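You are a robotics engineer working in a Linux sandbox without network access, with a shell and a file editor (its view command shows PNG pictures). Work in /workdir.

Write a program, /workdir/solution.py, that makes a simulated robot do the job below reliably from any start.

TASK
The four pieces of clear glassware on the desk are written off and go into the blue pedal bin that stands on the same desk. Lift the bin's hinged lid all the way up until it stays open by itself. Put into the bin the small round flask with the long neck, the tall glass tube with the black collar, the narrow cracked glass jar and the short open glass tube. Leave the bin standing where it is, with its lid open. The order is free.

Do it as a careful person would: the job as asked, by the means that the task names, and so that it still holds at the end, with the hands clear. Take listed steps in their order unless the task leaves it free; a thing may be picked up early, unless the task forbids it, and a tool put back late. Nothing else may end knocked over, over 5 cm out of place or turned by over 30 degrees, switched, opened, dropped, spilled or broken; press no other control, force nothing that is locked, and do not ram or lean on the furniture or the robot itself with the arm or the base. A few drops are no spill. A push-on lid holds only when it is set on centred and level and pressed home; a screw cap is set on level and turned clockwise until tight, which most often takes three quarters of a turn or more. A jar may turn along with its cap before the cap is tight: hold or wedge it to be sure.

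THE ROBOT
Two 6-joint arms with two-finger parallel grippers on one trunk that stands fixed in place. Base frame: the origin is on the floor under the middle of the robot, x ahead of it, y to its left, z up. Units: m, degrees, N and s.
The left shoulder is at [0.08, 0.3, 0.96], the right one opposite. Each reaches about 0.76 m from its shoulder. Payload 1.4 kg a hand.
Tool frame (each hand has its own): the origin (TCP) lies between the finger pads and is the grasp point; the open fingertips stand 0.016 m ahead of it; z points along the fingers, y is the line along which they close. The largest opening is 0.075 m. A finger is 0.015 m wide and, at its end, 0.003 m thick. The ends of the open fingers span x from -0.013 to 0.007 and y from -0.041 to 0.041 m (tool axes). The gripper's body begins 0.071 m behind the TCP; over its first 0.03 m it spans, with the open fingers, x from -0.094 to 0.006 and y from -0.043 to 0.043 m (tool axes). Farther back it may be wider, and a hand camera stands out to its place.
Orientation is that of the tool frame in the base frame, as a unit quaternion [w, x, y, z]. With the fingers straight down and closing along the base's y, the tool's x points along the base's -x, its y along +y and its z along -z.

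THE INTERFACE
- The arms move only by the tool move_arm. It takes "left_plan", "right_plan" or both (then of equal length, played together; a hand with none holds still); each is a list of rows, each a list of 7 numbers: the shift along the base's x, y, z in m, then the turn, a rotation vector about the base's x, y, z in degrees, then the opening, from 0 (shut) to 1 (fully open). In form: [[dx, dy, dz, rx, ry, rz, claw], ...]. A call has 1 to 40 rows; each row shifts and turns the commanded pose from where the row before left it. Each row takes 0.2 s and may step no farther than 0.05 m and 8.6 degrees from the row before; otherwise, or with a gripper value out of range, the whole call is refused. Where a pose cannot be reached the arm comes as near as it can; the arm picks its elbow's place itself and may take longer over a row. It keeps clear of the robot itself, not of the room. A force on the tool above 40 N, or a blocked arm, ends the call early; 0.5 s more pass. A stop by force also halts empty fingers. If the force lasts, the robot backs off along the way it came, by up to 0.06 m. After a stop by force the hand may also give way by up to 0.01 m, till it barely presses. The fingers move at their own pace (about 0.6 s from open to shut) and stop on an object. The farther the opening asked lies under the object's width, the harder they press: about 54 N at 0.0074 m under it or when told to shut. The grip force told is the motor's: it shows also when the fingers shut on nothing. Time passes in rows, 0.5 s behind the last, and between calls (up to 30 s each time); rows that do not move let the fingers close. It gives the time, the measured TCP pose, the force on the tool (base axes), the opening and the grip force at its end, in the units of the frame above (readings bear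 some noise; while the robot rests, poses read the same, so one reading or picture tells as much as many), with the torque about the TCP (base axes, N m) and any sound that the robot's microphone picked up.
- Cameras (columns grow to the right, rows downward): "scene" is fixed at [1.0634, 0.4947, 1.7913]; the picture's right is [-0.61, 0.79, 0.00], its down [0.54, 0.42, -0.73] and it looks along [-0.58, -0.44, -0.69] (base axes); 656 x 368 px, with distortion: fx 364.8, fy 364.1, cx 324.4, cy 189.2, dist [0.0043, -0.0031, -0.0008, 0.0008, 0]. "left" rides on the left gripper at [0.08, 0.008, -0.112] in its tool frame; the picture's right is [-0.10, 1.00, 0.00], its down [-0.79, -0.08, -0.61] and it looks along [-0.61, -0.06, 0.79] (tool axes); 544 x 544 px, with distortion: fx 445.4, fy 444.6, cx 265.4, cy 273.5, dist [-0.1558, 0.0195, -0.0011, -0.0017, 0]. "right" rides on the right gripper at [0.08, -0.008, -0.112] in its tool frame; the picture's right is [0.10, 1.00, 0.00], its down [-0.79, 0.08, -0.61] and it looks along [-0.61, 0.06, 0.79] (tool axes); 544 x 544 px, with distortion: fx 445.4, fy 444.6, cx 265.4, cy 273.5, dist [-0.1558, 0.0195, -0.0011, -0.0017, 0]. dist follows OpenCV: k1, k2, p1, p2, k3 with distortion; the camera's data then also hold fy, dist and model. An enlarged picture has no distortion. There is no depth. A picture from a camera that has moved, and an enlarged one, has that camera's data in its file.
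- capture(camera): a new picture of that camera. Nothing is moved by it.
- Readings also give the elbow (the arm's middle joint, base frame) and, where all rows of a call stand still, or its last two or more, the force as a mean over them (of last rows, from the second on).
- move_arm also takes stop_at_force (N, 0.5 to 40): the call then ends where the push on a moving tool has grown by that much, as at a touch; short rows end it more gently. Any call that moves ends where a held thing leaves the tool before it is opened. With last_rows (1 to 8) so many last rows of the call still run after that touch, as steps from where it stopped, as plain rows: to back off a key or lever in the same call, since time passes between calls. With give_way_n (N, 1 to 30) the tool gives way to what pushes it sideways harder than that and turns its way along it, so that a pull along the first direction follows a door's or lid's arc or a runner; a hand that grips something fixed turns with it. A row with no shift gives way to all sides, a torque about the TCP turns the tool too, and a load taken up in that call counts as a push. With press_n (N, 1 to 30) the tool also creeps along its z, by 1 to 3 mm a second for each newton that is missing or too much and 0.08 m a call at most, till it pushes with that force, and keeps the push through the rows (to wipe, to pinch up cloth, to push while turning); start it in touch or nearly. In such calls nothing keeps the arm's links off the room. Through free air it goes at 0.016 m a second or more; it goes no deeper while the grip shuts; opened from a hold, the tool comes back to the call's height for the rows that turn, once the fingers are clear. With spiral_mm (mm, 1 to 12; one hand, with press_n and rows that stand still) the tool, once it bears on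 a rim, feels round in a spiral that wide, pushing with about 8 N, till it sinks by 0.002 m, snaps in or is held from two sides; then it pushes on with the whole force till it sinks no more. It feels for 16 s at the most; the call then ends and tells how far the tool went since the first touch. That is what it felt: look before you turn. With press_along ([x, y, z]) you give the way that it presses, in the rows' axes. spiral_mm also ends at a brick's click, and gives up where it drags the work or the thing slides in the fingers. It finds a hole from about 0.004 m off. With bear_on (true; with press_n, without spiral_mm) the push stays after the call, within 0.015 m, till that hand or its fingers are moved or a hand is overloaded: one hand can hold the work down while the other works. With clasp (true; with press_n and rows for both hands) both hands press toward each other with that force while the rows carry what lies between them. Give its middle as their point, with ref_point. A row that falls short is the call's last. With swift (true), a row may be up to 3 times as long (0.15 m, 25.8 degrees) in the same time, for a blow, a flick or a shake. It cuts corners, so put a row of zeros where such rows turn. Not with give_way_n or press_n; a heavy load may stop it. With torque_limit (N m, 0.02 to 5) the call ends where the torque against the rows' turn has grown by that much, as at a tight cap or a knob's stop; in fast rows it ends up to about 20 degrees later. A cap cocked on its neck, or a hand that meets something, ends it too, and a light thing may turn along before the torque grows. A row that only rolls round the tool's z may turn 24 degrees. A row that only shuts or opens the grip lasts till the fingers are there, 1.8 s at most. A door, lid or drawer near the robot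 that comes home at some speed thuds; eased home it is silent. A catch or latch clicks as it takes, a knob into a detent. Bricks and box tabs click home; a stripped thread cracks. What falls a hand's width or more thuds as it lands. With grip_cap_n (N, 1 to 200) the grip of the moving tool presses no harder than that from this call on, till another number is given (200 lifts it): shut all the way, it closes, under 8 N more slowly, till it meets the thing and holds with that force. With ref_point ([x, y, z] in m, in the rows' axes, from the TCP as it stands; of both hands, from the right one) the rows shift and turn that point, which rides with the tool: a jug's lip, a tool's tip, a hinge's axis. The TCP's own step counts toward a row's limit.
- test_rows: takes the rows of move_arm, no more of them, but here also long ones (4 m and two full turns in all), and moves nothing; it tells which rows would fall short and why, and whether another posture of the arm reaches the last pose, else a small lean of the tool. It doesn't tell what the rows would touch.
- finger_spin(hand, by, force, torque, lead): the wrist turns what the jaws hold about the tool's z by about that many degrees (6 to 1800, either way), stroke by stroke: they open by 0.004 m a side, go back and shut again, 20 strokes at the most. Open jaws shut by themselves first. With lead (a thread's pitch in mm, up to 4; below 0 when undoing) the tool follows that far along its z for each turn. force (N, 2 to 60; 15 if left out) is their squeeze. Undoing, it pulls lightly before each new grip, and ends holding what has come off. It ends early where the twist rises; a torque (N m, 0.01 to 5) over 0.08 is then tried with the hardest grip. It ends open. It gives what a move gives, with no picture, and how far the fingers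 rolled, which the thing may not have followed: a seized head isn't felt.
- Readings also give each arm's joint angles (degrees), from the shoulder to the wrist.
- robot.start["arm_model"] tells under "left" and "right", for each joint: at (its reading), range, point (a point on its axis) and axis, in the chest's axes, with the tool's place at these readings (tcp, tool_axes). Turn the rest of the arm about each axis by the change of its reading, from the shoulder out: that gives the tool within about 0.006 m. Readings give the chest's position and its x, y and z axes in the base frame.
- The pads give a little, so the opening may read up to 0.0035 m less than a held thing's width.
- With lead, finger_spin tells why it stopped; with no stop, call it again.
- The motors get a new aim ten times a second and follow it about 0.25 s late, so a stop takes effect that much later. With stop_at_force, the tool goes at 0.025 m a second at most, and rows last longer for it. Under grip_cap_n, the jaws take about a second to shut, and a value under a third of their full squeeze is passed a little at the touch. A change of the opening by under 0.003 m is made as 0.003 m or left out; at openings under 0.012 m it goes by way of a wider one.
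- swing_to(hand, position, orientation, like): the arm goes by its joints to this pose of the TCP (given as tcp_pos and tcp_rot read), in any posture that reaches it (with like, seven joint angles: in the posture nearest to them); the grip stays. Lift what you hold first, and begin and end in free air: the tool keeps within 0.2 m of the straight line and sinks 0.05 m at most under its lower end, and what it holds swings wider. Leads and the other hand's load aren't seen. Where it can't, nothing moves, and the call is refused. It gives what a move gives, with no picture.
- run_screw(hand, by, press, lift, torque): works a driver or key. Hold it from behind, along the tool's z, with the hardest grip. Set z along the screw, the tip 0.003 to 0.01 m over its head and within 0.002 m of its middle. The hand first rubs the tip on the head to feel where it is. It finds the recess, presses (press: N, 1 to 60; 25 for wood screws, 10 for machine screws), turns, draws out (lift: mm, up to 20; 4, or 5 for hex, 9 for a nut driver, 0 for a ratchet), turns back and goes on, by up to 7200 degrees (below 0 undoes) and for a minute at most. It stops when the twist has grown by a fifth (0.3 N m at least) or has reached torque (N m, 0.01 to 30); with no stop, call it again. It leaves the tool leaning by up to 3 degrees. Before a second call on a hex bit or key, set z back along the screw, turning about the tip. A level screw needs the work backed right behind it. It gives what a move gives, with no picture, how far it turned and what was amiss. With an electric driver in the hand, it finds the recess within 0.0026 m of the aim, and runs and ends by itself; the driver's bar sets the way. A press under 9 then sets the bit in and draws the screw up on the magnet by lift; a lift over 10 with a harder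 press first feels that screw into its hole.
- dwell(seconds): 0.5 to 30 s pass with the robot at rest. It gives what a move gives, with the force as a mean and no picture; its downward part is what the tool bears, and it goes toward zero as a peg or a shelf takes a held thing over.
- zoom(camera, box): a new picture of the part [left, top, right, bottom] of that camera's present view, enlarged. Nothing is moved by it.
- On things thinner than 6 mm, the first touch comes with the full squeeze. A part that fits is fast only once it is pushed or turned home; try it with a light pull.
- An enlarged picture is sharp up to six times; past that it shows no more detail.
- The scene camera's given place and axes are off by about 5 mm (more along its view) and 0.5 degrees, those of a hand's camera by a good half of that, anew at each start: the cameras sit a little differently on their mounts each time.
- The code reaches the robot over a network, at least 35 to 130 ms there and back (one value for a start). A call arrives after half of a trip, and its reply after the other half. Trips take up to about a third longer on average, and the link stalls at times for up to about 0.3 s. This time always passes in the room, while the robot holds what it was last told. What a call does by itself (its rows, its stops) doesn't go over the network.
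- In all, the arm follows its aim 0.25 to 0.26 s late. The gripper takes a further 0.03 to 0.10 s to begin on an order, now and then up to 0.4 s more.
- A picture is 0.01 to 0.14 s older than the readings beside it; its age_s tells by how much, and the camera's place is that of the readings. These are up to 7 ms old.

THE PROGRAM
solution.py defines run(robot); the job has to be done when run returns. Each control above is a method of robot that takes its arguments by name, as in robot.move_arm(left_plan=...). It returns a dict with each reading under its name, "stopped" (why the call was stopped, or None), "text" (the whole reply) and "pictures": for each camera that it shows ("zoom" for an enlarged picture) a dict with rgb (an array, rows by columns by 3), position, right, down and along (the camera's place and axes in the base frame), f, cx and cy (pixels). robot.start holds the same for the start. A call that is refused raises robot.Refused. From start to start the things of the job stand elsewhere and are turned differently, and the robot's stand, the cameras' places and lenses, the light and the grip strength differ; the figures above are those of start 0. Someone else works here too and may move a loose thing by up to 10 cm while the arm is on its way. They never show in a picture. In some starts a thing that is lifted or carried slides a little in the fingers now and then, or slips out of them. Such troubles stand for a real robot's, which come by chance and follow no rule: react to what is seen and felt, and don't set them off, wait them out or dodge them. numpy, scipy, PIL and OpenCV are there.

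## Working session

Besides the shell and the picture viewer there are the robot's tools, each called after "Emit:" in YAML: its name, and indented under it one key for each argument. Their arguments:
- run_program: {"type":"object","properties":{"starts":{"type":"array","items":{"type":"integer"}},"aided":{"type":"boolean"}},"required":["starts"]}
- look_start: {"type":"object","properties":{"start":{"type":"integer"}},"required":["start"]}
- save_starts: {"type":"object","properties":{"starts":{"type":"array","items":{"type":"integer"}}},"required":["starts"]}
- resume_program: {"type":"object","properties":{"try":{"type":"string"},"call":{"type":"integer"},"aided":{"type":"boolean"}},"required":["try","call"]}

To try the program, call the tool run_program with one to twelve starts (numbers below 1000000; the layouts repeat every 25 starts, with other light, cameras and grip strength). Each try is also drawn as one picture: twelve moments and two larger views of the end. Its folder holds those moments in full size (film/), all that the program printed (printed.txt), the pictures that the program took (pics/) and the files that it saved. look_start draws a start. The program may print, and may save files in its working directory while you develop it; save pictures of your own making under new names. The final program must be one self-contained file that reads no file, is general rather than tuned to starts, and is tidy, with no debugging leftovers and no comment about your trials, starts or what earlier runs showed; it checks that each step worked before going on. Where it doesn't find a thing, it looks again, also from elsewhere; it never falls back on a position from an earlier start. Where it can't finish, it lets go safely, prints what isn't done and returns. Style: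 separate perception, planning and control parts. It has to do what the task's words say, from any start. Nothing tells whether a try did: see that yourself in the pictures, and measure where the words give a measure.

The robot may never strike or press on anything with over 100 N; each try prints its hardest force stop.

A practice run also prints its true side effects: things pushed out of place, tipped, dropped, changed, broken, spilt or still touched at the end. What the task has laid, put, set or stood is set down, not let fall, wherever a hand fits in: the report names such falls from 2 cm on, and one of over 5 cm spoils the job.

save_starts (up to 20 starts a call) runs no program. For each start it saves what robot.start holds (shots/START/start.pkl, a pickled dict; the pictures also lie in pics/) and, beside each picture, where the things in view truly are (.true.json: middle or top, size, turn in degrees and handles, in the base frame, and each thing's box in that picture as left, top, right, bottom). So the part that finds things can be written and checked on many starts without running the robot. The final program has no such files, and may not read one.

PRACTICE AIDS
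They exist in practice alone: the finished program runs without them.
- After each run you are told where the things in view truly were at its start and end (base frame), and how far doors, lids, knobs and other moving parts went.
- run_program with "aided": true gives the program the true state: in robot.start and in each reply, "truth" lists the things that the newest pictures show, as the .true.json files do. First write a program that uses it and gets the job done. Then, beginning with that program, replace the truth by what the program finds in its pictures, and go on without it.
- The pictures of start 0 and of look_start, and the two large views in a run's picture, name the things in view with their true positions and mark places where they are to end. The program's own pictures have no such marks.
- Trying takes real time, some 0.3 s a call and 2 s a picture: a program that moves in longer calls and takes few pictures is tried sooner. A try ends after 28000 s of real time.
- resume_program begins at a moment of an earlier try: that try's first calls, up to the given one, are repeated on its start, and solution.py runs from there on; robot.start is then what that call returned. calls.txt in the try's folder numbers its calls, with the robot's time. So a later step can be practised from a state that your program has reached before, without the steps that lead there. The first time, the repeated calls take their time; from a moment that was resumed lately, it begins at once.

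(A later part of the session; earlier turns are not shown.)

View /workdir/runs/044_start220/film.png

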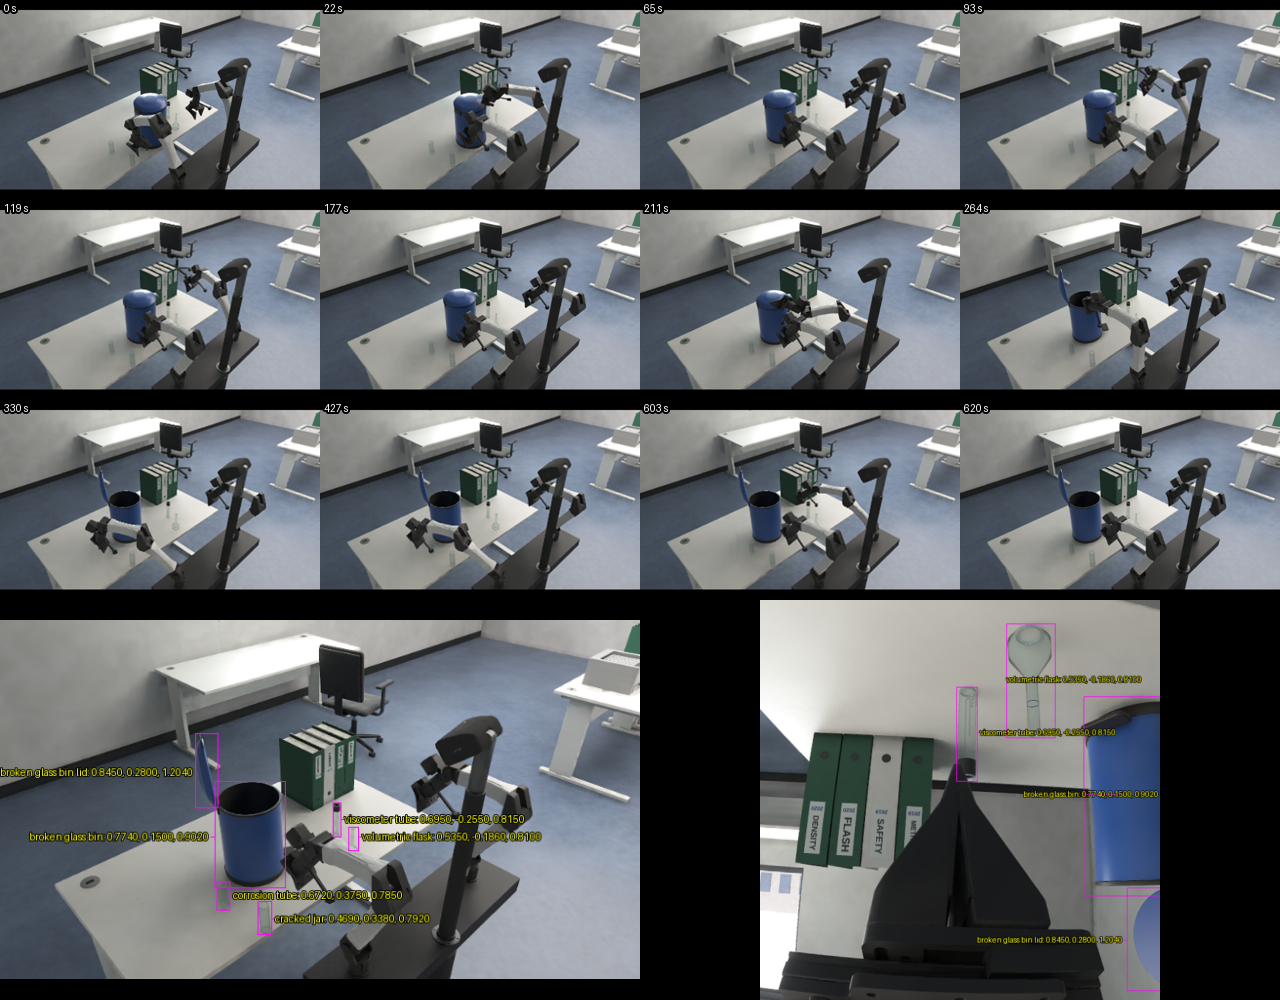

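```bash
cd /workdir; wc -l dev/p*.py dev/x.py; cat dev/p0.py
```

```text
   199 dev/p0.py
   533 dev/p1.py
   148 dev/p1b.py
   827 dev/p2.py
   247 dev/p3.py
   358 dev/p4.py
    77 dev/x.py
  2389 total
"""Open the pedal bin's lid and put the four pieces of glassware into the bin.

The file has four parts: shared models, perception, planning and control.
Lengths are in metres and angles in degrees, in the robot's base frame.
"""
from collections import Counter, namedtuple
from contextlib import suppress
from dataclasses import dataclass, field, replace
from itertools import permutations, product

import cv2
import numpy as np
from scipy.spatial.transform import Rotation, Slerp

# ----------------------------------------------------------------------------
# Shared models
# ----------------------------------------------------------------------------

HANDS = ("left", "right")
UP = np.array([0.0, 0.0, 1.0])
DESK_Z = 0.73
MAX_OPENING = 0.075

# The bin in its own frame: origin under its middle, hinge towards +y.
BIN_RADIUS = 0.125
BODY_RADIUS = 0.122
PLINTH_TOP = 0.025
BAND_FOOT = 0.336
MOUTH_RADIUS = 0.114
RIM_RADIUS = 0.12
BIN_HEIGHT = 0.345
BIN_FLOOR = 0.023
HINGE = np.array([0.0, 0.125, 0.349])
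LID_RADIUS = 0.126
LID_RINGS = ((0.126, 0.0), (0.124, 0.008), (0.10, 0.02), (0.06, 0.028))     # radius, height
LID_STOP = 94.0
TAB_END = 0.273             # from the hinge to the free edge of the lid's tab

RNG = np.random.default_rng(0)


class Failed(Exception):
    """A step did not work; the message says which."""


class Stopped(Failed):
    """The robot has ended a move early."""


class Slipped(Failed):
    """A piece has left the fingers."""

    def __init__(self, piece):
        super().__init__(f"the {piece.kind.name} has slipped out")
        self.piece = piece


@dataclass(frozen=True)
class Kind:
    """A piece of glassware as a solid of revolution."""
    name: str
    profile: tuple          # (height, radius) from the foot to the mouth
    collar: tuple = ()      # heights between which it is black
    mark: float = None      # height of a thin dark line round it

    @property
    def length(self):
        return self.profile[-1][0]

    @property
    def rims(self):
        """Height and radius of the thick rings at the foot and the mouth."""
        return (0.002, self.radius(0.0) - 0.0014), (self.length - 0.001, self.radius(self.length) - 0.0009)

    def radius(self, height):
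        return np.interp(height, *zip(*self.profile))

    def slope(self, height):
        return (self.radius(height + 0.002) - self.radius(height - 0.002)) / 0.004


FLASK = Kind("flask", ((0.0, 0.019), (0.012, 0.029), (0.038, 0.0305), (0.0745, 0.0076), (0.16, 0.0076)),
             mark=0.1153)
TALL_TUBE = Kind("tall tube with the collar", ((0.0, 0.0155), (0.17, 0.0155)), collar=(0.14, 0.165))
JAR = Kind("cracked jar", ((0.0, 0.0174), (0.125, 0.0174)))
SHORT_TUBE = Kind("short tube", ((0.0, 0.0174), (0.11, 0.0174)))
KINDS = (FLASK, TALL_TUBE, JAR, SHORT_TUBE)


@dataclass(frozen=True, eq=False)
class Piece:
    kind: Kind
    foot: np.ndarray
    axis: np.ndarray = field(default_factory=UP.copy)

    def at(self, height):
        return self.foot + np.multiply.outer(height, self.axis)

    @property
    def middle(self):
        return self.at(self.kind.length / 2)

    @property
    def mouth(self):
        return self.at(self.kind.length)

    @property
    def upright(self):
        return self.axis[2] > 0.7

    @property
    def guises(self):
        """The piece, and its reverse if its two ends look alike."""
        return (self, Piece(self.kind, self.mouth, -self.axis)) if self.kind in (JAR, SHORT_TUBE) else (self,)

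    def moved(self, shift, turn=np.eye(3)):
        return replace(self, foot=turn @ self.foot + shift, axis=turn @ self.axis)

    def spheres(self):
        """Centres and radii of balls that fill the piece."""
        ends = self.kind.radius([0.0, self.kind.length]) / 2
        heights = np.linspace(ends[0], self.kind.length - ends[1], 9)
        return self.at(heights), self.kind.radius(heights) + 0.001


@dataclass(frozen=True, eq=False)
class Bin:
    foot: np.ndarray
    heading: float = 0.0
    lid: float = 0.0
    contents: tuple = ()    # the pieces in it

    @property
    def floor(self):
        return self.foot + BIN_FLOOR * UP

    def covers(self, points):
        return norm((points - self.foot)[..., :2]) < MOUTH_RADIUS

    def to_base(self, local):
        return self.foot + apply(turn_about(2, self.heading), local)

    def to_local(self, points):
        return (points - self.foot) @ turn_about(2, self.heading)


def lid_to_bin(points, angle):
    """Lid frame (origin on the hinge, as the bin's when shut) to bin frame."""
    return HINGE + apply(turn_about(0, -np.asarray(angle)), points)


def norm(vectors):
    return np.sqrt(np.einsum("...i,...i", vectors, vectors))


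def unit(vectors):
    return vectors / np.maximum(norm(vectors), 1e-9)[..., None]


def apply(turns, vectors):
    return np.einsum("...ij,...j->...i", turns, vectors)


def stack(*parts):
    return np.stack(np.broadcast_arrays(*parts), axis=-1)


def turn_about(axis, angle):
    """Rotation matrices about the coordinate axis 0, 1 or 2."""
    angle = np.radians(angle)
    i, j = (axis + 1) % 3, (axis + 2) % 3
    turns = np.zeros(np.shape(angle) + (3, 3))
    turns[..., axis, axis] = 1.0
    turns[..., i, i] = turns[..., j, j] = np.cos(angle)
    turns[..., j, i] = np.sin(angle)
    turns[..., i, j] = -np.sin(angle)
    return turns


def minimise(cost, mean, spread, size=160, rounds=14, first=None):
    """Evolution strategy for a cost that takes a batch of parameter rows."""
    mean = np.array(mean, float)
    covariance = np.diag(np.square(spread).astype(float))
    weights = np.log(size // 6 + 0.5) - np.log(np.arange(1, size // 6 + 1))
    weights /= weights.sum()
    best, lowest = mean, np.inf
    for count in [first or size] + [size] * (rounds - 1):
        root = np.linalg.cholesky(covariance + 1e-14 * np.eye(len(mean)))
        trials = mean + RNG.standard_normal((count, len(mean))) @ root.T
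        trials[0] = best
        costs = np.concatenate([cost(trials[i:i + 400]) for i in range(0, count, 400)])
        order = np.argsort(costs)[:len(weights)]
        best, lowest = trials[order[0]], costs[order[0]]
        mean = weights @ trials[order]
        offsets = trials[order] - mean
        covariance = 0.35 * covariance + 0.85 * (offsets.T * weights) @ offsets
    return best, lowest
```

```bash
cd /workdir; cat dev/p1.py
```

```text
# ----------------------------------------------------------------------------
# Perception: pictures and outlines
# ----------------------------------------------------------------------------

COLOUR_MIX = np.array([[1 / 3, -0.45, -1.0], [1 / 3, 1.0, 0.0], [1 / 3, -0.55, 1.0]]) / [0.15, 0.03, 0.08]
PROFILE_TAPS = np.array([-2.0, -1.1, -0.5, 0.0, 0.5, 1.1, 2.0])


class View:
    """A picture with its camera, and the colour channels that outlines are sought in."""

    def __init__(self, picture):
        self.rgb = np.asarray(picture["rgb"], np.float32)
        self.place = np.array(picture["position"], float)
        self.axes = Rotation.from_matrix(
            np.column_stack([picture[key] for key in ("right", "down", "along")])).as_matrix()
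        self.focal = np.array([picture["f"], picture.get("fy") or picture["f"]])
        self.centre = np.array([picture["cx"], picture["cy"]])
        self.distortion = np.zeros(5) if picture.get("dist") is None else picture["dist"]
        self.hidden = np.zeros(self.rgb.shape[:2], np.uint8)
        self.channels = {}

    def move(self, shift, turn=np.eye(3)):
        self.place, self.axes = turn @ self.place + shift, turn @ self.axes

    def project(self, points):
        local = (points - self.place) @ self.axes
        depth = np.maximum(local[..., 2], 0.01)
        x, y = (np.clip(local[..., i] / depth, -1.3, 1.3) for i in (0, 1))
        k1, k2, p1, p2, k3 = self.distortion
        r = x * x + y * y
        gain = 1 + r * (k1 + r * (k2 + r * k3)) + 2 * p1 * y + 2 * p2 * x
        return stack(x * gain + p2 * r, y * gain + p1 * r) * self.focal + self.centre

    def pixel_size(self, points):
        return norm(points - self.place) / self.focal[0]

    def shows(self, points):
        return np.isfinite(self.sample("shade", 1, points))

    def hide(self, centres, radii):
        """Ignore the part of the picture that the hull of these balls covers."""
        circle = ring(12)[:, :2] @ self.axes[:, :2].T
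        pixels = self.project(centres[:, None] + (radii[:, None, None] + 0.002) * circle)
        cv2.fillConvexPoly(self.hidden, cv2.convexHull(pixels.reshape(-1, 2).astype(np.int32)), 1)

    def channel(self, name, blur):
        """`blue` marks the bin and `shade` what is dark; `colour` is brightness, greenness and blueness."""
        blur = max(round(2 * blur) / 2, 0.8)
        if (name, blur) not in self.channels:
            smooth = cv2.GaussianBlur(self.rgb, (0, 0), blur)
            pixels = self.rgb[:int(0.74 * len(smooth)):4, ::4].reshape(-1, 3)
            if name == "blue":
                white = np.median(pixels[pixels[:, 0] >= np.percentile(pixels[:, 0], 85)], axis=0)
                image = smooth @ ([-0.5, -0.5, 1.0] / (white + 1))
            elif name == "shade":
                image = -np.log(smooth.max(2) + 8)
            else:
                usual = np.percentile(np.log(pixels + 8) @ COLOUR_MIX, [80, 50, 50], axis=0).diagonal()
                image = np.log(smooth + 8) @ COLOUR_MIX - usual
            image[self.hidden > 0] = np.nan
            self.channels[name, blur] = image.astype(np.float32)
        return self.channels[name, blur]

    def read(self, name, blur, pixels):
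        """Channel values at these places in the picture; NaN where they are out of sight."""
        image, places = self.channel(name, blur), pixels.astype(np.float32)
        values = cv2.remap(image, places.reshape(-1, places.shape[-2], 2), None, cv2.INTER_LINEAR,
                           borderMode=cv2.BORDER_CONSTANT, borderValue=(np.nan,) * 3)
        return values.reshape(places.shape[:-1] + image.shape[2:])

    def sample(self, name, blur, points):
        return self.read(name, blur, self.project(points))

    def profiles(self, width, points, across):
        """The colour on lines, and its changes over twice `width` pixels to either side of them."""
        middles = self.project(points)
        reach = width * unit(self.project(points + 0.001 * across) - middles)
        taps = [self.read("colour", 0.3 * width, middles + tap * reach) for tap in PROFILE_TAPS]
        features = np.concatenate([taps[3] / 4, *np.diff(taps, axis=0)], -1)
        return features / np.sqrt(1 + np.abs(features))

    def step(self, name, width, points, inward):
        """Rise of a channel across edges, over `width` pixels to either side."""
        reach = width * self.pixel_size(points)[..., None] * inward
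        return (self.sample(name, 0.6 * width, points + reach)
                - self.sample(name, 0.6 * width, points - reach))

    def nearest_peak(self, contrast, least, points, across):
        """Where a contrast is highest near these points of a line; NaN where it stays under `least`."""
        line = points + (np.linspace(-6, 6, 49)[:, None] * self.pixel_size(points))[..., None] * across
        values = contrast(self, line, across)
        peak = np.nan_to_num(values).argmax(0)
        sound = (values.max(0) > least) & (peak > 0) & (peak < len(line) - 1)
        return np.where(sound[:, None], line[peak, np.arange(len(points))], np.nan)

    def ridge(self, name, width, points, across):
        """How far a channel stands out along lines, above both of their sides."""
        reach = width * self.pixel_size(points)[..., None] * across
        on, left, right = (self.sample(name, 0.4 * width, points + s * reach) for s in (0, -1, 1))
        return on - np.maximum(left, right)


def ring(count):
    angles = np.linspace(0, 2 * np.pi, count, endpoint=False)
    return stack(np.cos(angles), np.sin(angles), 0.0)


def facing(eye, foot, axis):
    """Unit vectors across an axis, towards and beside the eye; the eye's distance and height."""
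    height = np.einsum("...i,...i", eye - foot, axis)[..., None]
    toward = eye - foot - height * axis
    distance = norm(toward)[..., None]
    return toward / distance, np.cross(axis, toward / distance), distance, height


def silhouette(eye, foot, axis, heights, radii, slopes=0.0):
    """Points on both flanks of a solid of revolution, with their inward directions."""
    toward, beside, distance, level = facing(eye, foot, axis)
    cosine = np.clip((radii + slopes * (level - heights)) / distance, -1, 1)[..., None]
    toward, beside, foot, axis = (v[..., None, :] for v in (toward, beside, foot, axis))
    outward = np.stack([cosine * toward + s * np.sqrt(1 - cosine ** 2) * beside for s in (-1, 1)])
    points = foot + heights[:, None] * axis + radii[:, None] * outward
    inward = unit(np.multiply(slopes, np.ones_like(radii))[:, None] * axis - outward)
    return np.concatenate(points, -2), np.concatenate(inward, -2)


def arc(eye, foot, axis, height, radius, angles):
    """Points on a circle about an axis (angle 0 is nearest the eye), with directions across it."""
    toward, beside, _, _ = facing(eye, foot, axis)
    cosine, sine = np.cos(angles)[:, None], np.sin(angles)[:, None]
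    toward, beside = toward[..., None, :], beside[..., None, :]
    points = (foot + height * axis)[..., None, :] + radius * (cosine * toward + sine * beside)
    return points, unit(np.cross(points - eye, cosine * beside - sine * toward))


def backing(rise, full):
    """How well measured rises bear out an outline, from -1 to 1; 0 where nothing is seen."""
    return np.nan_to_num(np.clip(rise / full, -1, 1))


# ----------------------------------------------------------------------------
# Perception: glassware
# ----------------------------------------------------------------------------

# A small classifier for colour profiles across a line. Each row is one unit, in hundredths: its
# weights for the profile, its bias, and its votes for a glass flank and for a glass rim.
GLASS_UNITS = np.array([
    [ 126,  -32, -174,    3,   -5,  -21,   -7,  -14, -115,   15,  -24,  -96,
      -26,   -4,   45,   -2,  -18,  106,    9,    5,   83,  144,   21, -297],
    [  25, -106,  -46,  203,    9,   29,  -37,  -33,   -6,  -13,  -42,   19,
       20,  -39,   -7,   19,  -42,  -15,    6,  -39,  -20,   65, -226,   -4],
    [  10,  -31,  -28,   92,   26,    6,   -1,   26,   58, -203,   16,   83,
       13,   15,   49,   30,  -10,  -16,    9,  -13,   10,    7,  223,  -43],
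    [ -25,  320,  110,  -11,   30,    5,  -12,   27,  -12,   -7,   30,  -50,
        6,   44,   27,   36,   17,   27,   26,   -1,    9,  -54, -215, -233],
    [-155, -101,  -59,  -15,    6,  -39,  -72,   21,  -22, -159,   18,  -15,
       66,   31,   65,   44,   23,   74,    3,    5,   19, -132, -302,  -60],
    [ -42,   -7,  -16,  -56,   12,  -20,  -36,   13,  -62, -160,   41, -110,
      149,   16,   73,   50,   34,  111,   36,   21,   47,   -7,  234,  114],
    [  71,   83,  -43,   19,  -17,   71,   25,   21,   96,  -31,   31,  102,
       30,   30,  -40,  -16,   31,  -30,  -18,   41,  -18,   39,  -45,  191],
    [  37, -264,  -81,   20,   -6,   -4,   17,   32,   40,   39,   97,   77,
       37,   71,   68,   38,   56,   42,  -11,   14,  -31,  109,  184, -235],
    [ -43,   51,   -7,  -66,  -24,   -2,  146,  -25,   33,  370,  -43,   68,
     -110,   -3,   10,    1,   -3,   -1,   -8,   -5,    7,   -7,  370,  111],
    [  28,   76,   53,   34,   -4,  -52,   38,   -9, -130,   50,   14, -115,
      -58,   16,  124,  -23,    5,  143,  -14,    8,   96,  -15,    4,  260],
    [  26, -170,  -59, -132,  -32,   -6,  175,  -17,   46,  251,   -9,   46,
      -33,  -36,    6,    5,   11,   35,    4,    4,    7,  132, -337,  -86],
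    [ 136,  -19,  -67,   -2,   78,   35,    0,   88,   37,   22,  123,   86,
      -39,  -28,  -54,   32,  -59,  -31,   17,  -62,  -29,  128,   -8,  267],
], np.float32) / 100
GLASS_BIAS = (-0.46, -0.75)
FLANK, RIM = 0, 1


def glass_backing(view, part, width, points, inward):
    """How well the picture bears out a glass flank or rim at these points; 0 where nothing is seen."""
    active = np.maximum(view.profiles(width, points, inward) @ GLASS_UNITS[:, :-3].T + GLASS_UNITS[:, -3], 0)
    return np.nan_to_num(np.tanh((active @ GLASS_UNITS[:, part - 2] + GLASS_BIAS[part]) / 2) + 0.3)


def glass_outline(eye, kind, foot, axis, heights):
    """Points on the clear flanks and on both rims of such pieces, with directions into the glass."""
    angles = np.linspace(0.1, 2 * np.pi + 0.1, max(14, len(heights)), endpoint=False)
    rims = []
    for rim, inward in zip(kind.rims, (axis, -axis)):
        points, across = arc(eye, foot, axis, *rim, angles)
        rims.append((points, across * np.sign((across * inward[..., None, :]).sum(-1, keepdims=True))))
    heights = heights[np.searchsorted(kind.collar, heights) != 1]
    return (silhouette(eye, foot, axis, heights, kind.radius(heights), kind.slope(heights)),
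            [np.concatenate(parts, -2) for parts in zip(*rims)])


def paint_backing(view, kind, foot, axis, width):
    """The near edges of a piece's black collar, or its dark line."""
    def near_side(height, spread):
        return arc(view.place, foot, axis, height, kind.radius(height) + 0.0003, np.linspace(-spread, spread, 11))

    if kind.collar:
        (lower, down), upper = (near_side(height, 1.2) for height in kind.collar)
        return (backing(view.step("shade", width, lower, -down), 0.5)
                + backing(view.step("shade", width, *upper), 0.5)).mean(-1) / 2
    if kind.mark:
        full = 0.00035 / (width * view.pixel_size(foot).mean())
        return backing(view.ridge("shade", 1.3 * width, *near_side(kind.mark, 1.2)), full).clip(0).mean(-1)
    return 0.0


def glass_score(view, kind, foot, axis, width, heights=None):
    """Agreement of the picture with such pieces, by their flanks, rims and paint."""
    heights = np.linspace(0.06, 0.97, 10) * kind.length if heights is None else heights
    flanks, rims = glass_outline(view.place, kind, foot, axis, heights)
    return (0.5 * glass_backing(view, FLANK, width, *flanks).mean(-1)
            + 0.5 * glass_backing(view, RIM, width, *rims).mean(-1)
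            + 0.25 * paint_backing(view, kind, foot, axis, width))


def fit_piece(view, guess, shifts, tilts, pivot):
    """The piece near `guess` that fits the picture best, and its score for the part in sight.

    The rows of `shifts` and `tilts` are the doubts about its place and about its axis, which
    turns round the height `pivot`.
    """
    kind, pixel = guess.kind, view.pixel_size(guess.at(pivot))

    def poses(p):
        axis = unit(guess.axis + p[..., len(shifts):] @ tilts)
        return guess.at(pivot) + p[..., :len(shifts)] @ shifts - pivot * axis, axis

    def search(score, start, scatter):
        steps, _ = minimise(lambda z: 0.015 * np.square(start + z @ scatter).sum(1)
                            - score(*poses(start + z @ scatter)),
                            0 * start, np.ones(len(start)), size=60, rounds=9, first=700)
        return start + steps @ scatter

    def scatter(along, across):
        """The doubt that is left along and across the line of sight."""
        sight = unit(guess.at(pivot) - view.place)
        moves = np.vstack([np.hstack([shifts / along, np.cross(shifts, sight) / across, 0 * shifts]),
                           np.hstack([0 * tilts, 0 * tilts, np.cross(tilts, sight) / (15 * across)])])
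        return np.linalg.cholesky(np.linalg.inv(np.eye(len(moves)) + moves @ moves.T)).T

    best = search(lambda *pose: glass_score(view, kind, *pose, max(0.003 / pixel, 2.0)),
                  np.zeros(len(shifts) + len(tilts)), scatter(1.0, 1.0))
    heights = np.linspace(0.04, 0.97, 36) * kind.length
    in_sight = view.shows(Piece(kind, *poses(best)).at(heights))
    if in_sight.sum() < 6:
        return guess, 0.0
    heights, width = np.linspace(*heights[in_sight][[0, -1]], 28), max(0.0011 / pixel, 1.5)
    for doubts in ((0.008, 0.002), (0.005, 0.0004)):
        best = search(lambda *pose: glass_score(view, kind, *pose, width, heights), best, scatter(*doubts))
    score = glass_score(view, kind, *poses(best[None]), width, heights)[0]
    return Piece(kind, *poses(best)), score / (0.5 + 0.25 * in_sight[[0, -1]].sum())


def fit_resting(view, guess, spread, tilt):
    """Fit a piece on the desk; `spread` is the doubt along x, y and z, `tilt` that of its axis."""
    tilts = np.radians(tilt) * np.linalg.svd(guess.axis[None])[2][1:]
    return fit_piece(view, guess, np.diag(spread), tilts, 0.7 * guess.kind.length)


def fit_held(view, guess, tcp, axes):
    """Fit a piece between a tool's pads, where it can slide along itself and swing."""
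    across, normal = np.cross(guess.axis, axes[:, 1]), axes[:, 1]
    return fit_piece(view, guess, np.array([0.008 * guess.axis, 0.003 * across, 0.0008 * normal]),
                     np.array([0.06 * across, 0.015 * normal]), (tcp - guess.foot) @ guess.axis)


def fit_leaning(view, standing, floor):
    """Fit a piece that has tipped over its foot against the wall of the bin with this floor."""
    kind = standing.kind
    lean = (floor + (MOUTH_RADIUS - kind.radius(kind.length)) * ring(150) - standing.foot) * [1, 1, 0]
    lean = lean[norm(lean) < max(0.9 * kind.length, norm(lean).min() + 0.001)] / kind.length
    axes = unit(lean + np.outer(np.sqrt(np.maximum(1 - norm(lean) ** 2, 0)), UP))
    feet = standing.foot + np.outer(kind.radius(0.0) * norm(lean), UP)
    best = glass_score(view, kind, feet, axes, 0.003 / view.pixel_size(standing.middle)).argmax()
    return fit_resting(view, Piece(kind, feet[best], axes[best]), (0.004, 0.004, 0.003), 3.0)


def resting_poses(kind, places, lying):
    """Feet and axes of pieces that stand, or lie in any direction, at these places."""
    if not lying:
        return places, np.broadcast_to(UP, places.shape)
    belly, radius = max(kind.profile, key=lambda ring: ring[1])
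    droop = np.arcsin((radius - kind.radius(kind.length)) / (kind.length - belly))
    axes = np.cos(droop) * ring(36) - np.sin(droop) * UP
    feet = places[:, None] + radius * UP - belly * axes - (kind.length / 2 - belly) * axes * [1, 1, 0]
    return feet.reshape(-1, 3), np.tile(axes, (len(places), 1))


def find_pieces(view, kinds, allowed, middle, reach, lying):
    """Scored candidates for pieces that rest at the `allowed` places within `reach` (x, y) of `middle`."""
    pitch = 0.008 if lying else 0.005
    places = middle + stack(*np.meshgrid(*(np.arange(-r, r, pitch) for r in reach)), 0.0).reshape(-1, 3)
    places = places[view.shows(places + 0.03 * UP) & allowed(places)]
    found = []
    for kind in kinds if len(places) else ():
        feet, axes = resting_poses(kind, places, lying)
        width = 0.8 * pitch / view.pixel_size(places.mean(0))
        scores = np.concatenate([glass_score(view, kind, feet[i:i + 4000], axes[i:i + 4000], width)
                                 for i in range(0, len(feet), 4000)])
        for _ in range(4 if lying else 3):
            guess = Piece(kind, feet[scores.argmax()], axes[scores.argmax()])
            if scores.max() > 0.15:
                found.append(fit_resting(view, guess, (pitch, pitch, 0.003), 5.0 if lying else 0.8))
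            scores[norm(feet - guess.foot) < 0.025] = -1.0
    return found


def same_thing(eye, piece, other):
    """Whether two pieces overlap, or have ends on one line of sight."""
    ends, other_ends = (p.at(np.array([0.0, p.kind.length])) - eye for p in (piece, other))
    off_line = norm(np.cross(ends[:, None], unit(other_ends)))
    return norm(piece.middle - other.middle) < 0.03 or off_line.min() < 0.009


def distinct(eye, candidates, least):
    """The pieces, by kind, that together score most over `least`, each a different thing."""
    def choose(kinds):
        chosen = []
        for kind in kinds:
            free = [(piece, score) for piece, score in candidates if piece.kind is kind and score > least
                    and not any(same_thing(eye, piece, other) for other, _ in chosen)]
            chosen += sorted(free, key=lambda pair: -pair[1])[:1]
        return chosen

    best = max(map(choose, permutations(KINDS)), key=lambda chosen: sum(score - least for _, score in chosen))
    return {piece.kind: piece for piece, _ in best}


# ----------------------------------------------------------------------------
# Perception: the bin
# ----------------------------------------------------------------------------

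def body_outline(eye, foot, axis):
    """The edges of the bin's blue body (flanks, band, plinth), with directions into the blue."""
    heights = np.linspace(0.04, BAND_FOOT - 0.03, 24)
    angles = np.linspace(-0.75, 0.75, 24) * np.arccos(BODY_RADIUS / facing(eye, foot, axis)[2].min())
    flanks = silhouette(eye, foot, axis, heights, np.full(len(heights), BODY_RADIUS))
    band, down = arc(eye, foot, axis, BAND_FOOT, BODY_RADIUS, angles)
    plinth, under = arc(eye, foot, axis, PLINTH_TOP, BODY_RADIUS, angles)
    return np.concatenate([flanks[0], band, plinth], -2), np.concatenate([flanks[1], down, -under], -2)


def body_score(view, foot, axis, width, full=0.1):
    """Agreement of the picture with the bin's body: blue flanks, and dark rings at both ends."""
    points, inward = body_outline(view.place, foot, axis)
    rise, darkening = (view.step(name, width, points, inward).reshape(*points.shape[:-2], 4, -1)
                       for name in ("blue", "shade"))
    edges = backing(rise, full)
    edges[..., 2:, :] *= darkening[..., 2:, :] < 0.2
    return (edges.sum(-1) / np.maximum(np.isfinite(rise).sum(-1), 7)).mean(-1)


def rim_outline(eye, foot, axis, radius=RIM_RADIUS):
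    """A circle on the open bin's rim as seen from above, with directions towards the mouth."""
    spokes = unit(np.cross(axis[..., None, :], ring(90)))
    points = (foot + BIN_HEIGHT * axis)[..., None, :] + radius * spokes
    return points, unit(np.cross(np.cross(axis[..., None, :], spokes), points - eye))


def rim_score(view, foot, axis, width):
    """Agreement of the picture with the thin blue line on the rim, and with the dark mouth in it."""
    line = backing(view.ridge("blue", width + 1, *rim_outline(view.place, foot, axis)), 0.06)
    mouth = backing(view.step("shade", width + 5, *rim_outline(view.place, foot, axis, MOUTH_RADIUS)), 0.6)
    return line.clip(-0.3).mean(-1) + 0.25 * mouth.mean(-1)


Edge = namedtuple("Edge", "outline score contrast least")
BODY_EDGE = Edge(body_outline, body_score, lambda view, *line: view.step("blue", 1.2, *line), 0.05)
RIM_EDGE = Edge(rim_outline, rim_score, lambda view, *line: view.ridge("blue", 3.0, *line), 0.015)


def fit_bin_foot(view, desk):
    """Where the bin stands on the desk, and the score of that fit."""
    x, y = np.meshgrid(np.arange(0.45, 0.9, 0.005), np.arange(-0.6, 0.6, 0.005))
    feet = stack(x.ravel(), y.ravel(), desk)
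    feet = feet[norm((feet - view.place)[:, :2]) > 0.3]
    wall = arc(view.place, feet, UP, 0.3, BODY_RADIUS, np.linspace(-1, 1, 7))[0]
    feet = feet[np.argsort(-backing(view.sample("blue", 2.0, wall), 0.25).mean(1))[:3000]]
    best, cost = minimise(lambda p: -body_score(view, stack(*p.T, desk), UP, 1.2, full=0.3),
                          feet[body_score(view, feet, UP, 1.6).argmax(), :2], [0.003, 0.003],
                          size=48, rounds=8)
    return np.array([*best, desk]), -cost


def lid_score(view, foot, headings, angles, width):
    """Agreement of the picture with the lid's blue outline and the black tab, pedal and hinge."""
    def placed(local):
        return foot + apply(turn_about(2, headings), local)

    shell = np.vstack([radius * ring(32) + [0.0, -BIN_RADIUS, height] for radius, height in LID_RINGS])
    lid, compass = placed(lid_to_bin(shell, angles)), ring(24)[:, :2]
    edge = np.take_along_axis(lid, (view.project(lid) @ compass.T).argmax(1)[..., None], 1)
    score = backing(view.step("blue", width, edge, -compass @ view.axes[:, :2].T), 0.3).mean(1)
    across = np.array([-0.06, -0.03, -0.015, 0.0, 0.015, 0.03, 0.06])
    for black_part in (lid_to_bin(stack(across, 0.01 - TAB_END, 0.005), angles),
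                       stack(across, -0.155, 0.035),
                       stack(across, np.sqrt(0.127 ** 2 - across ** 2), BAND_FOOT - 0.008)):
        shade = view.sample("shade", 1.0, placed(black_part))
        contrast = shade[:, 1:-1] - np.maximum(shade[:, :1], shade[:, -1:])
        score += 0.12 * np.maximum(backing(contrast, 0.6).mean(1), 0)
    return score


def fit_lid(views, bin_):
    """The bin with the heading and lid angle that the pictures show, and the score of that fit."""
    def cost(p, reach):
        scores = [lid_score(view, bin_.foot, p[:, :1], p[:, 1:], reach / view.pixel_size(bin_.foot + HINGE))
                  for view in views]
        return 0.003 * np.abs(p[:, 0] - bin_.heading) - sum(scores)

    headings, angles = np.meshgrid(bin_.heading + np.arange(-40, 41, 5), np.arange(0, 100, 2.5))
    grid = stack(headings.ravel(), angles.ravel())
    best, value = minimise(lambda p: cost(p, 0.004), grid[cost(grid, 0.008).argmin()], [3, 2],
                           size=48, rounds=8)
    return replace(bin_, heading=best[0], lid=float(np.clip(best[1], 0, LID_STOP))), -value


# The outline of an open finger as its hand's camera sees it, in millimetres: the far edge of
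# the pad as (x, z), and the outer edge of the front face as (y from the pad, z).
PAD_EDGE = np.array([(-4.6, 15), (-9.2, 10), (-17.3, 1), (-24.9, -11), (-32.6, -24), (-42.3, -37)])
OUTER_EDGE = np.array([(3.4, 15), (4.5, 9), (5.8, 2), (7.3, -8), (10.9, -18), (14.9, -27), (19.8, -39)])


def mount_error(view, tcp, axes, opening):
    """How far a hand camera sits from its stated place (tool axes), from where its fingers show."""
    points, inward = [], []
    for side in (-1, 1):
        pad = stack(PAD_EDGE[:, 0], 0.0, PAD_EDGE[:, 1]), side
        outer = stack(5.0, side * OUTER_EDGE[:, 0], OUTER_EDGE[:, 1]), -side
        for corners, sign in (pad, outer):
            corners = corners / 1000 + [0.0, side * opening / 2 - 0.0005, 0.0]
            across = unit(np.cross(corners[1:] - CAMERA_PLACE, np.diff(corners, axis=0)))
            across *= sign * np.sign(across[:, 1:2])
            points += [corners[:-1] + share * np.diff(corners, axis=0) for share in (0.25, 0.75)]
            inward += [across, across]
    points, inward = np.vstack(points), np.vstack(inward) @ axes.T

    def score(errors, width):
        edges = tcp + (points - errors[:, None]) @ axes.T
        return backing(view.step("shade", width, edges, inward), 1.5).mean(1)

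    best = np.zeros(3)
    for width, spread in ((5.0, 0.003), (1.5, 0.001)):
        best, _ = minimise(lambda errors: 200 * np.square(errors).sum(1) - score(errors, width),
                           best, np.full(3, spread), size=60, rounds=10, first=400)
    return best


def reading_error(hand, q, offsets, slack=np.zeros(6)):
    """Shift and turn that take a hand camera's pose as read at `q` to its true pose.

    `offsets` are those of the joints' readings; `slack` is the camera's shift and turn on the tool.
    """
    (read, read_axes), (tcp, axes) = tool_pose(hand, q), tool_pose(hand, q + offsets)
    turn = axes @ Rotation.from_rotvec(slack[..., 3:], degrees=True).as_matrix() @ read_axes.T
    return tcp + apply(axes, slack[..., :3]) - turn @ read, turn


class Calibration:
    """Kalman filter for each arm's joint offsets and camera slack, and for the bin's foot."""
    ARM_DOUBT = (0.7, 0.6, 0.8, 2.0, 1.5, 3.0) + (0.0015, 0.0015, 0.002) + (0.4, 0.4, 0.4)
    ARM_MEAN = (0.0,) * 8 + (-0.002, 0.0, 0.0, 0.0)
    DRIFT = 0.08                # of each offset from one posture to the next
    WOBBLE = 0.0007             # of a whole outline in one picture
    FOOT = np.arange(24, 27)

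    def __init__(self):
        self.mean = np.array(2 * self.ARM_MEAN + (0.0, 0.0, DESK_Z))
        self.covariance = np.diag(np.square(2 * self.ARM_DOUBT + (0.0, 0.0, 0.002)))

    @staticmethod
    def states_of(hand):
        return 12 * HANDS.index(hand) + np.arange(12)

    @property
    def foot(self):
        return self.mean[self.FOOT]

    def offsets(self, hand):
        return self.mean[self.states_of(hand)[:6]]

    def slack(self, hand):
        return self.mean[self.states_of(hand)[6:]]

    def place_bin(self, foot, doubt):
        self.mean[self.FOOT] = foot
        self.covariance[self.FOOT[:2], self.FOOT[:2]] += doubt ** 2

    def observe(self, view, hand, q, edge):
        """Take in a hand camera's uncorrected view of an edge of the bin; False if it does not show."""
        used = np.concatenate([self.states_of(hand), self.FOOT])
        self.covariance[used[:6], used[:6]] += self.DRIFT ** 2
        prior, doubt = self.mean[used], self.covariance[np.ix_(used, used)]
        nudges = np.diag(0.01 * np.sqrt(np.diag(doubt)))

        def bin_as_read(states):
            shift, turn = reading_error(hand, q, states[..., :6], states[..., 6:12])
            back = np.swapaxes(turn, -1, -2)
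            return apply(back, states[..., 12:] - shift), back[..., 2]

        root = np.linalg.cholesky(doubt + np.diag(np.square([0.3] * 6 + [0.0] * 6 + [0.003] * 3))).T
        moves = np.hstack(bin_as_read(prior + 0.01 * root)) - np.hstack(bin_as_read(prior))
        root = np.linalg.svd(moves)[0][:, :5].T @ root
        fits = []
        for widths in ((16.0, 7.0, 3.0), (11.0, 5.0, 3.0), (7.0, 3.0)):
            best, spread = np.zeros(5), 1.1
            for width in widths:
                best, cost = minimise(lambda z: 0.002 * np.square(z).sum(1)
                                      - edge.score(view, *bin_as_read(prior + z @ root), width),
                                      best, np.full(5, spread), size=60, rounds=10, first=500)
                spread = width / 28
            fits.append((cost, best))
        state = prior + min(fits, key=lambda fit: fit[0])[1] @ root
        for _ in range(3):
            points, inward = edge.outline(view.place, *bin_as_read(np.vstack([state, state + nudges])))
            seen = view.nearest_peak(edge.contrast, edge.least, points[0], inward[0])
            misses = np.einsum("...i,...i", seen - points, inward) / view.pixel_size(points)
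            found = np.abs(misses[0]) < 4
            slopes = ((misses[0] - misses[1:]) / np.diag(nudges)[:, None]).T[found]
            wobble = self.WOBBLE * slopes[:, 12:]
            noise = np.diag(6 + 6 * misses[0, found] ** 2) + wobble @ wobble.T
            gain = self.covariance[:, used] @ slopes.T @ np.linalg.inv(slopes @ doubt @ slopes.T + noise)
            mean = self.mean + gain @ (misses[0, found] + slopes @ (state - prior))
            state = mean[used]
        self.debug = (np.abs(misses[0]) < 2).sum(), view.shows(points[0]).sum()
        if (np.abs(misses[0]) < 2).sum() < 18:
            return False
        self.mean, self.covariance = mean, self.covariance - gain @ slopes @ self.covariance[used]
        return True
```

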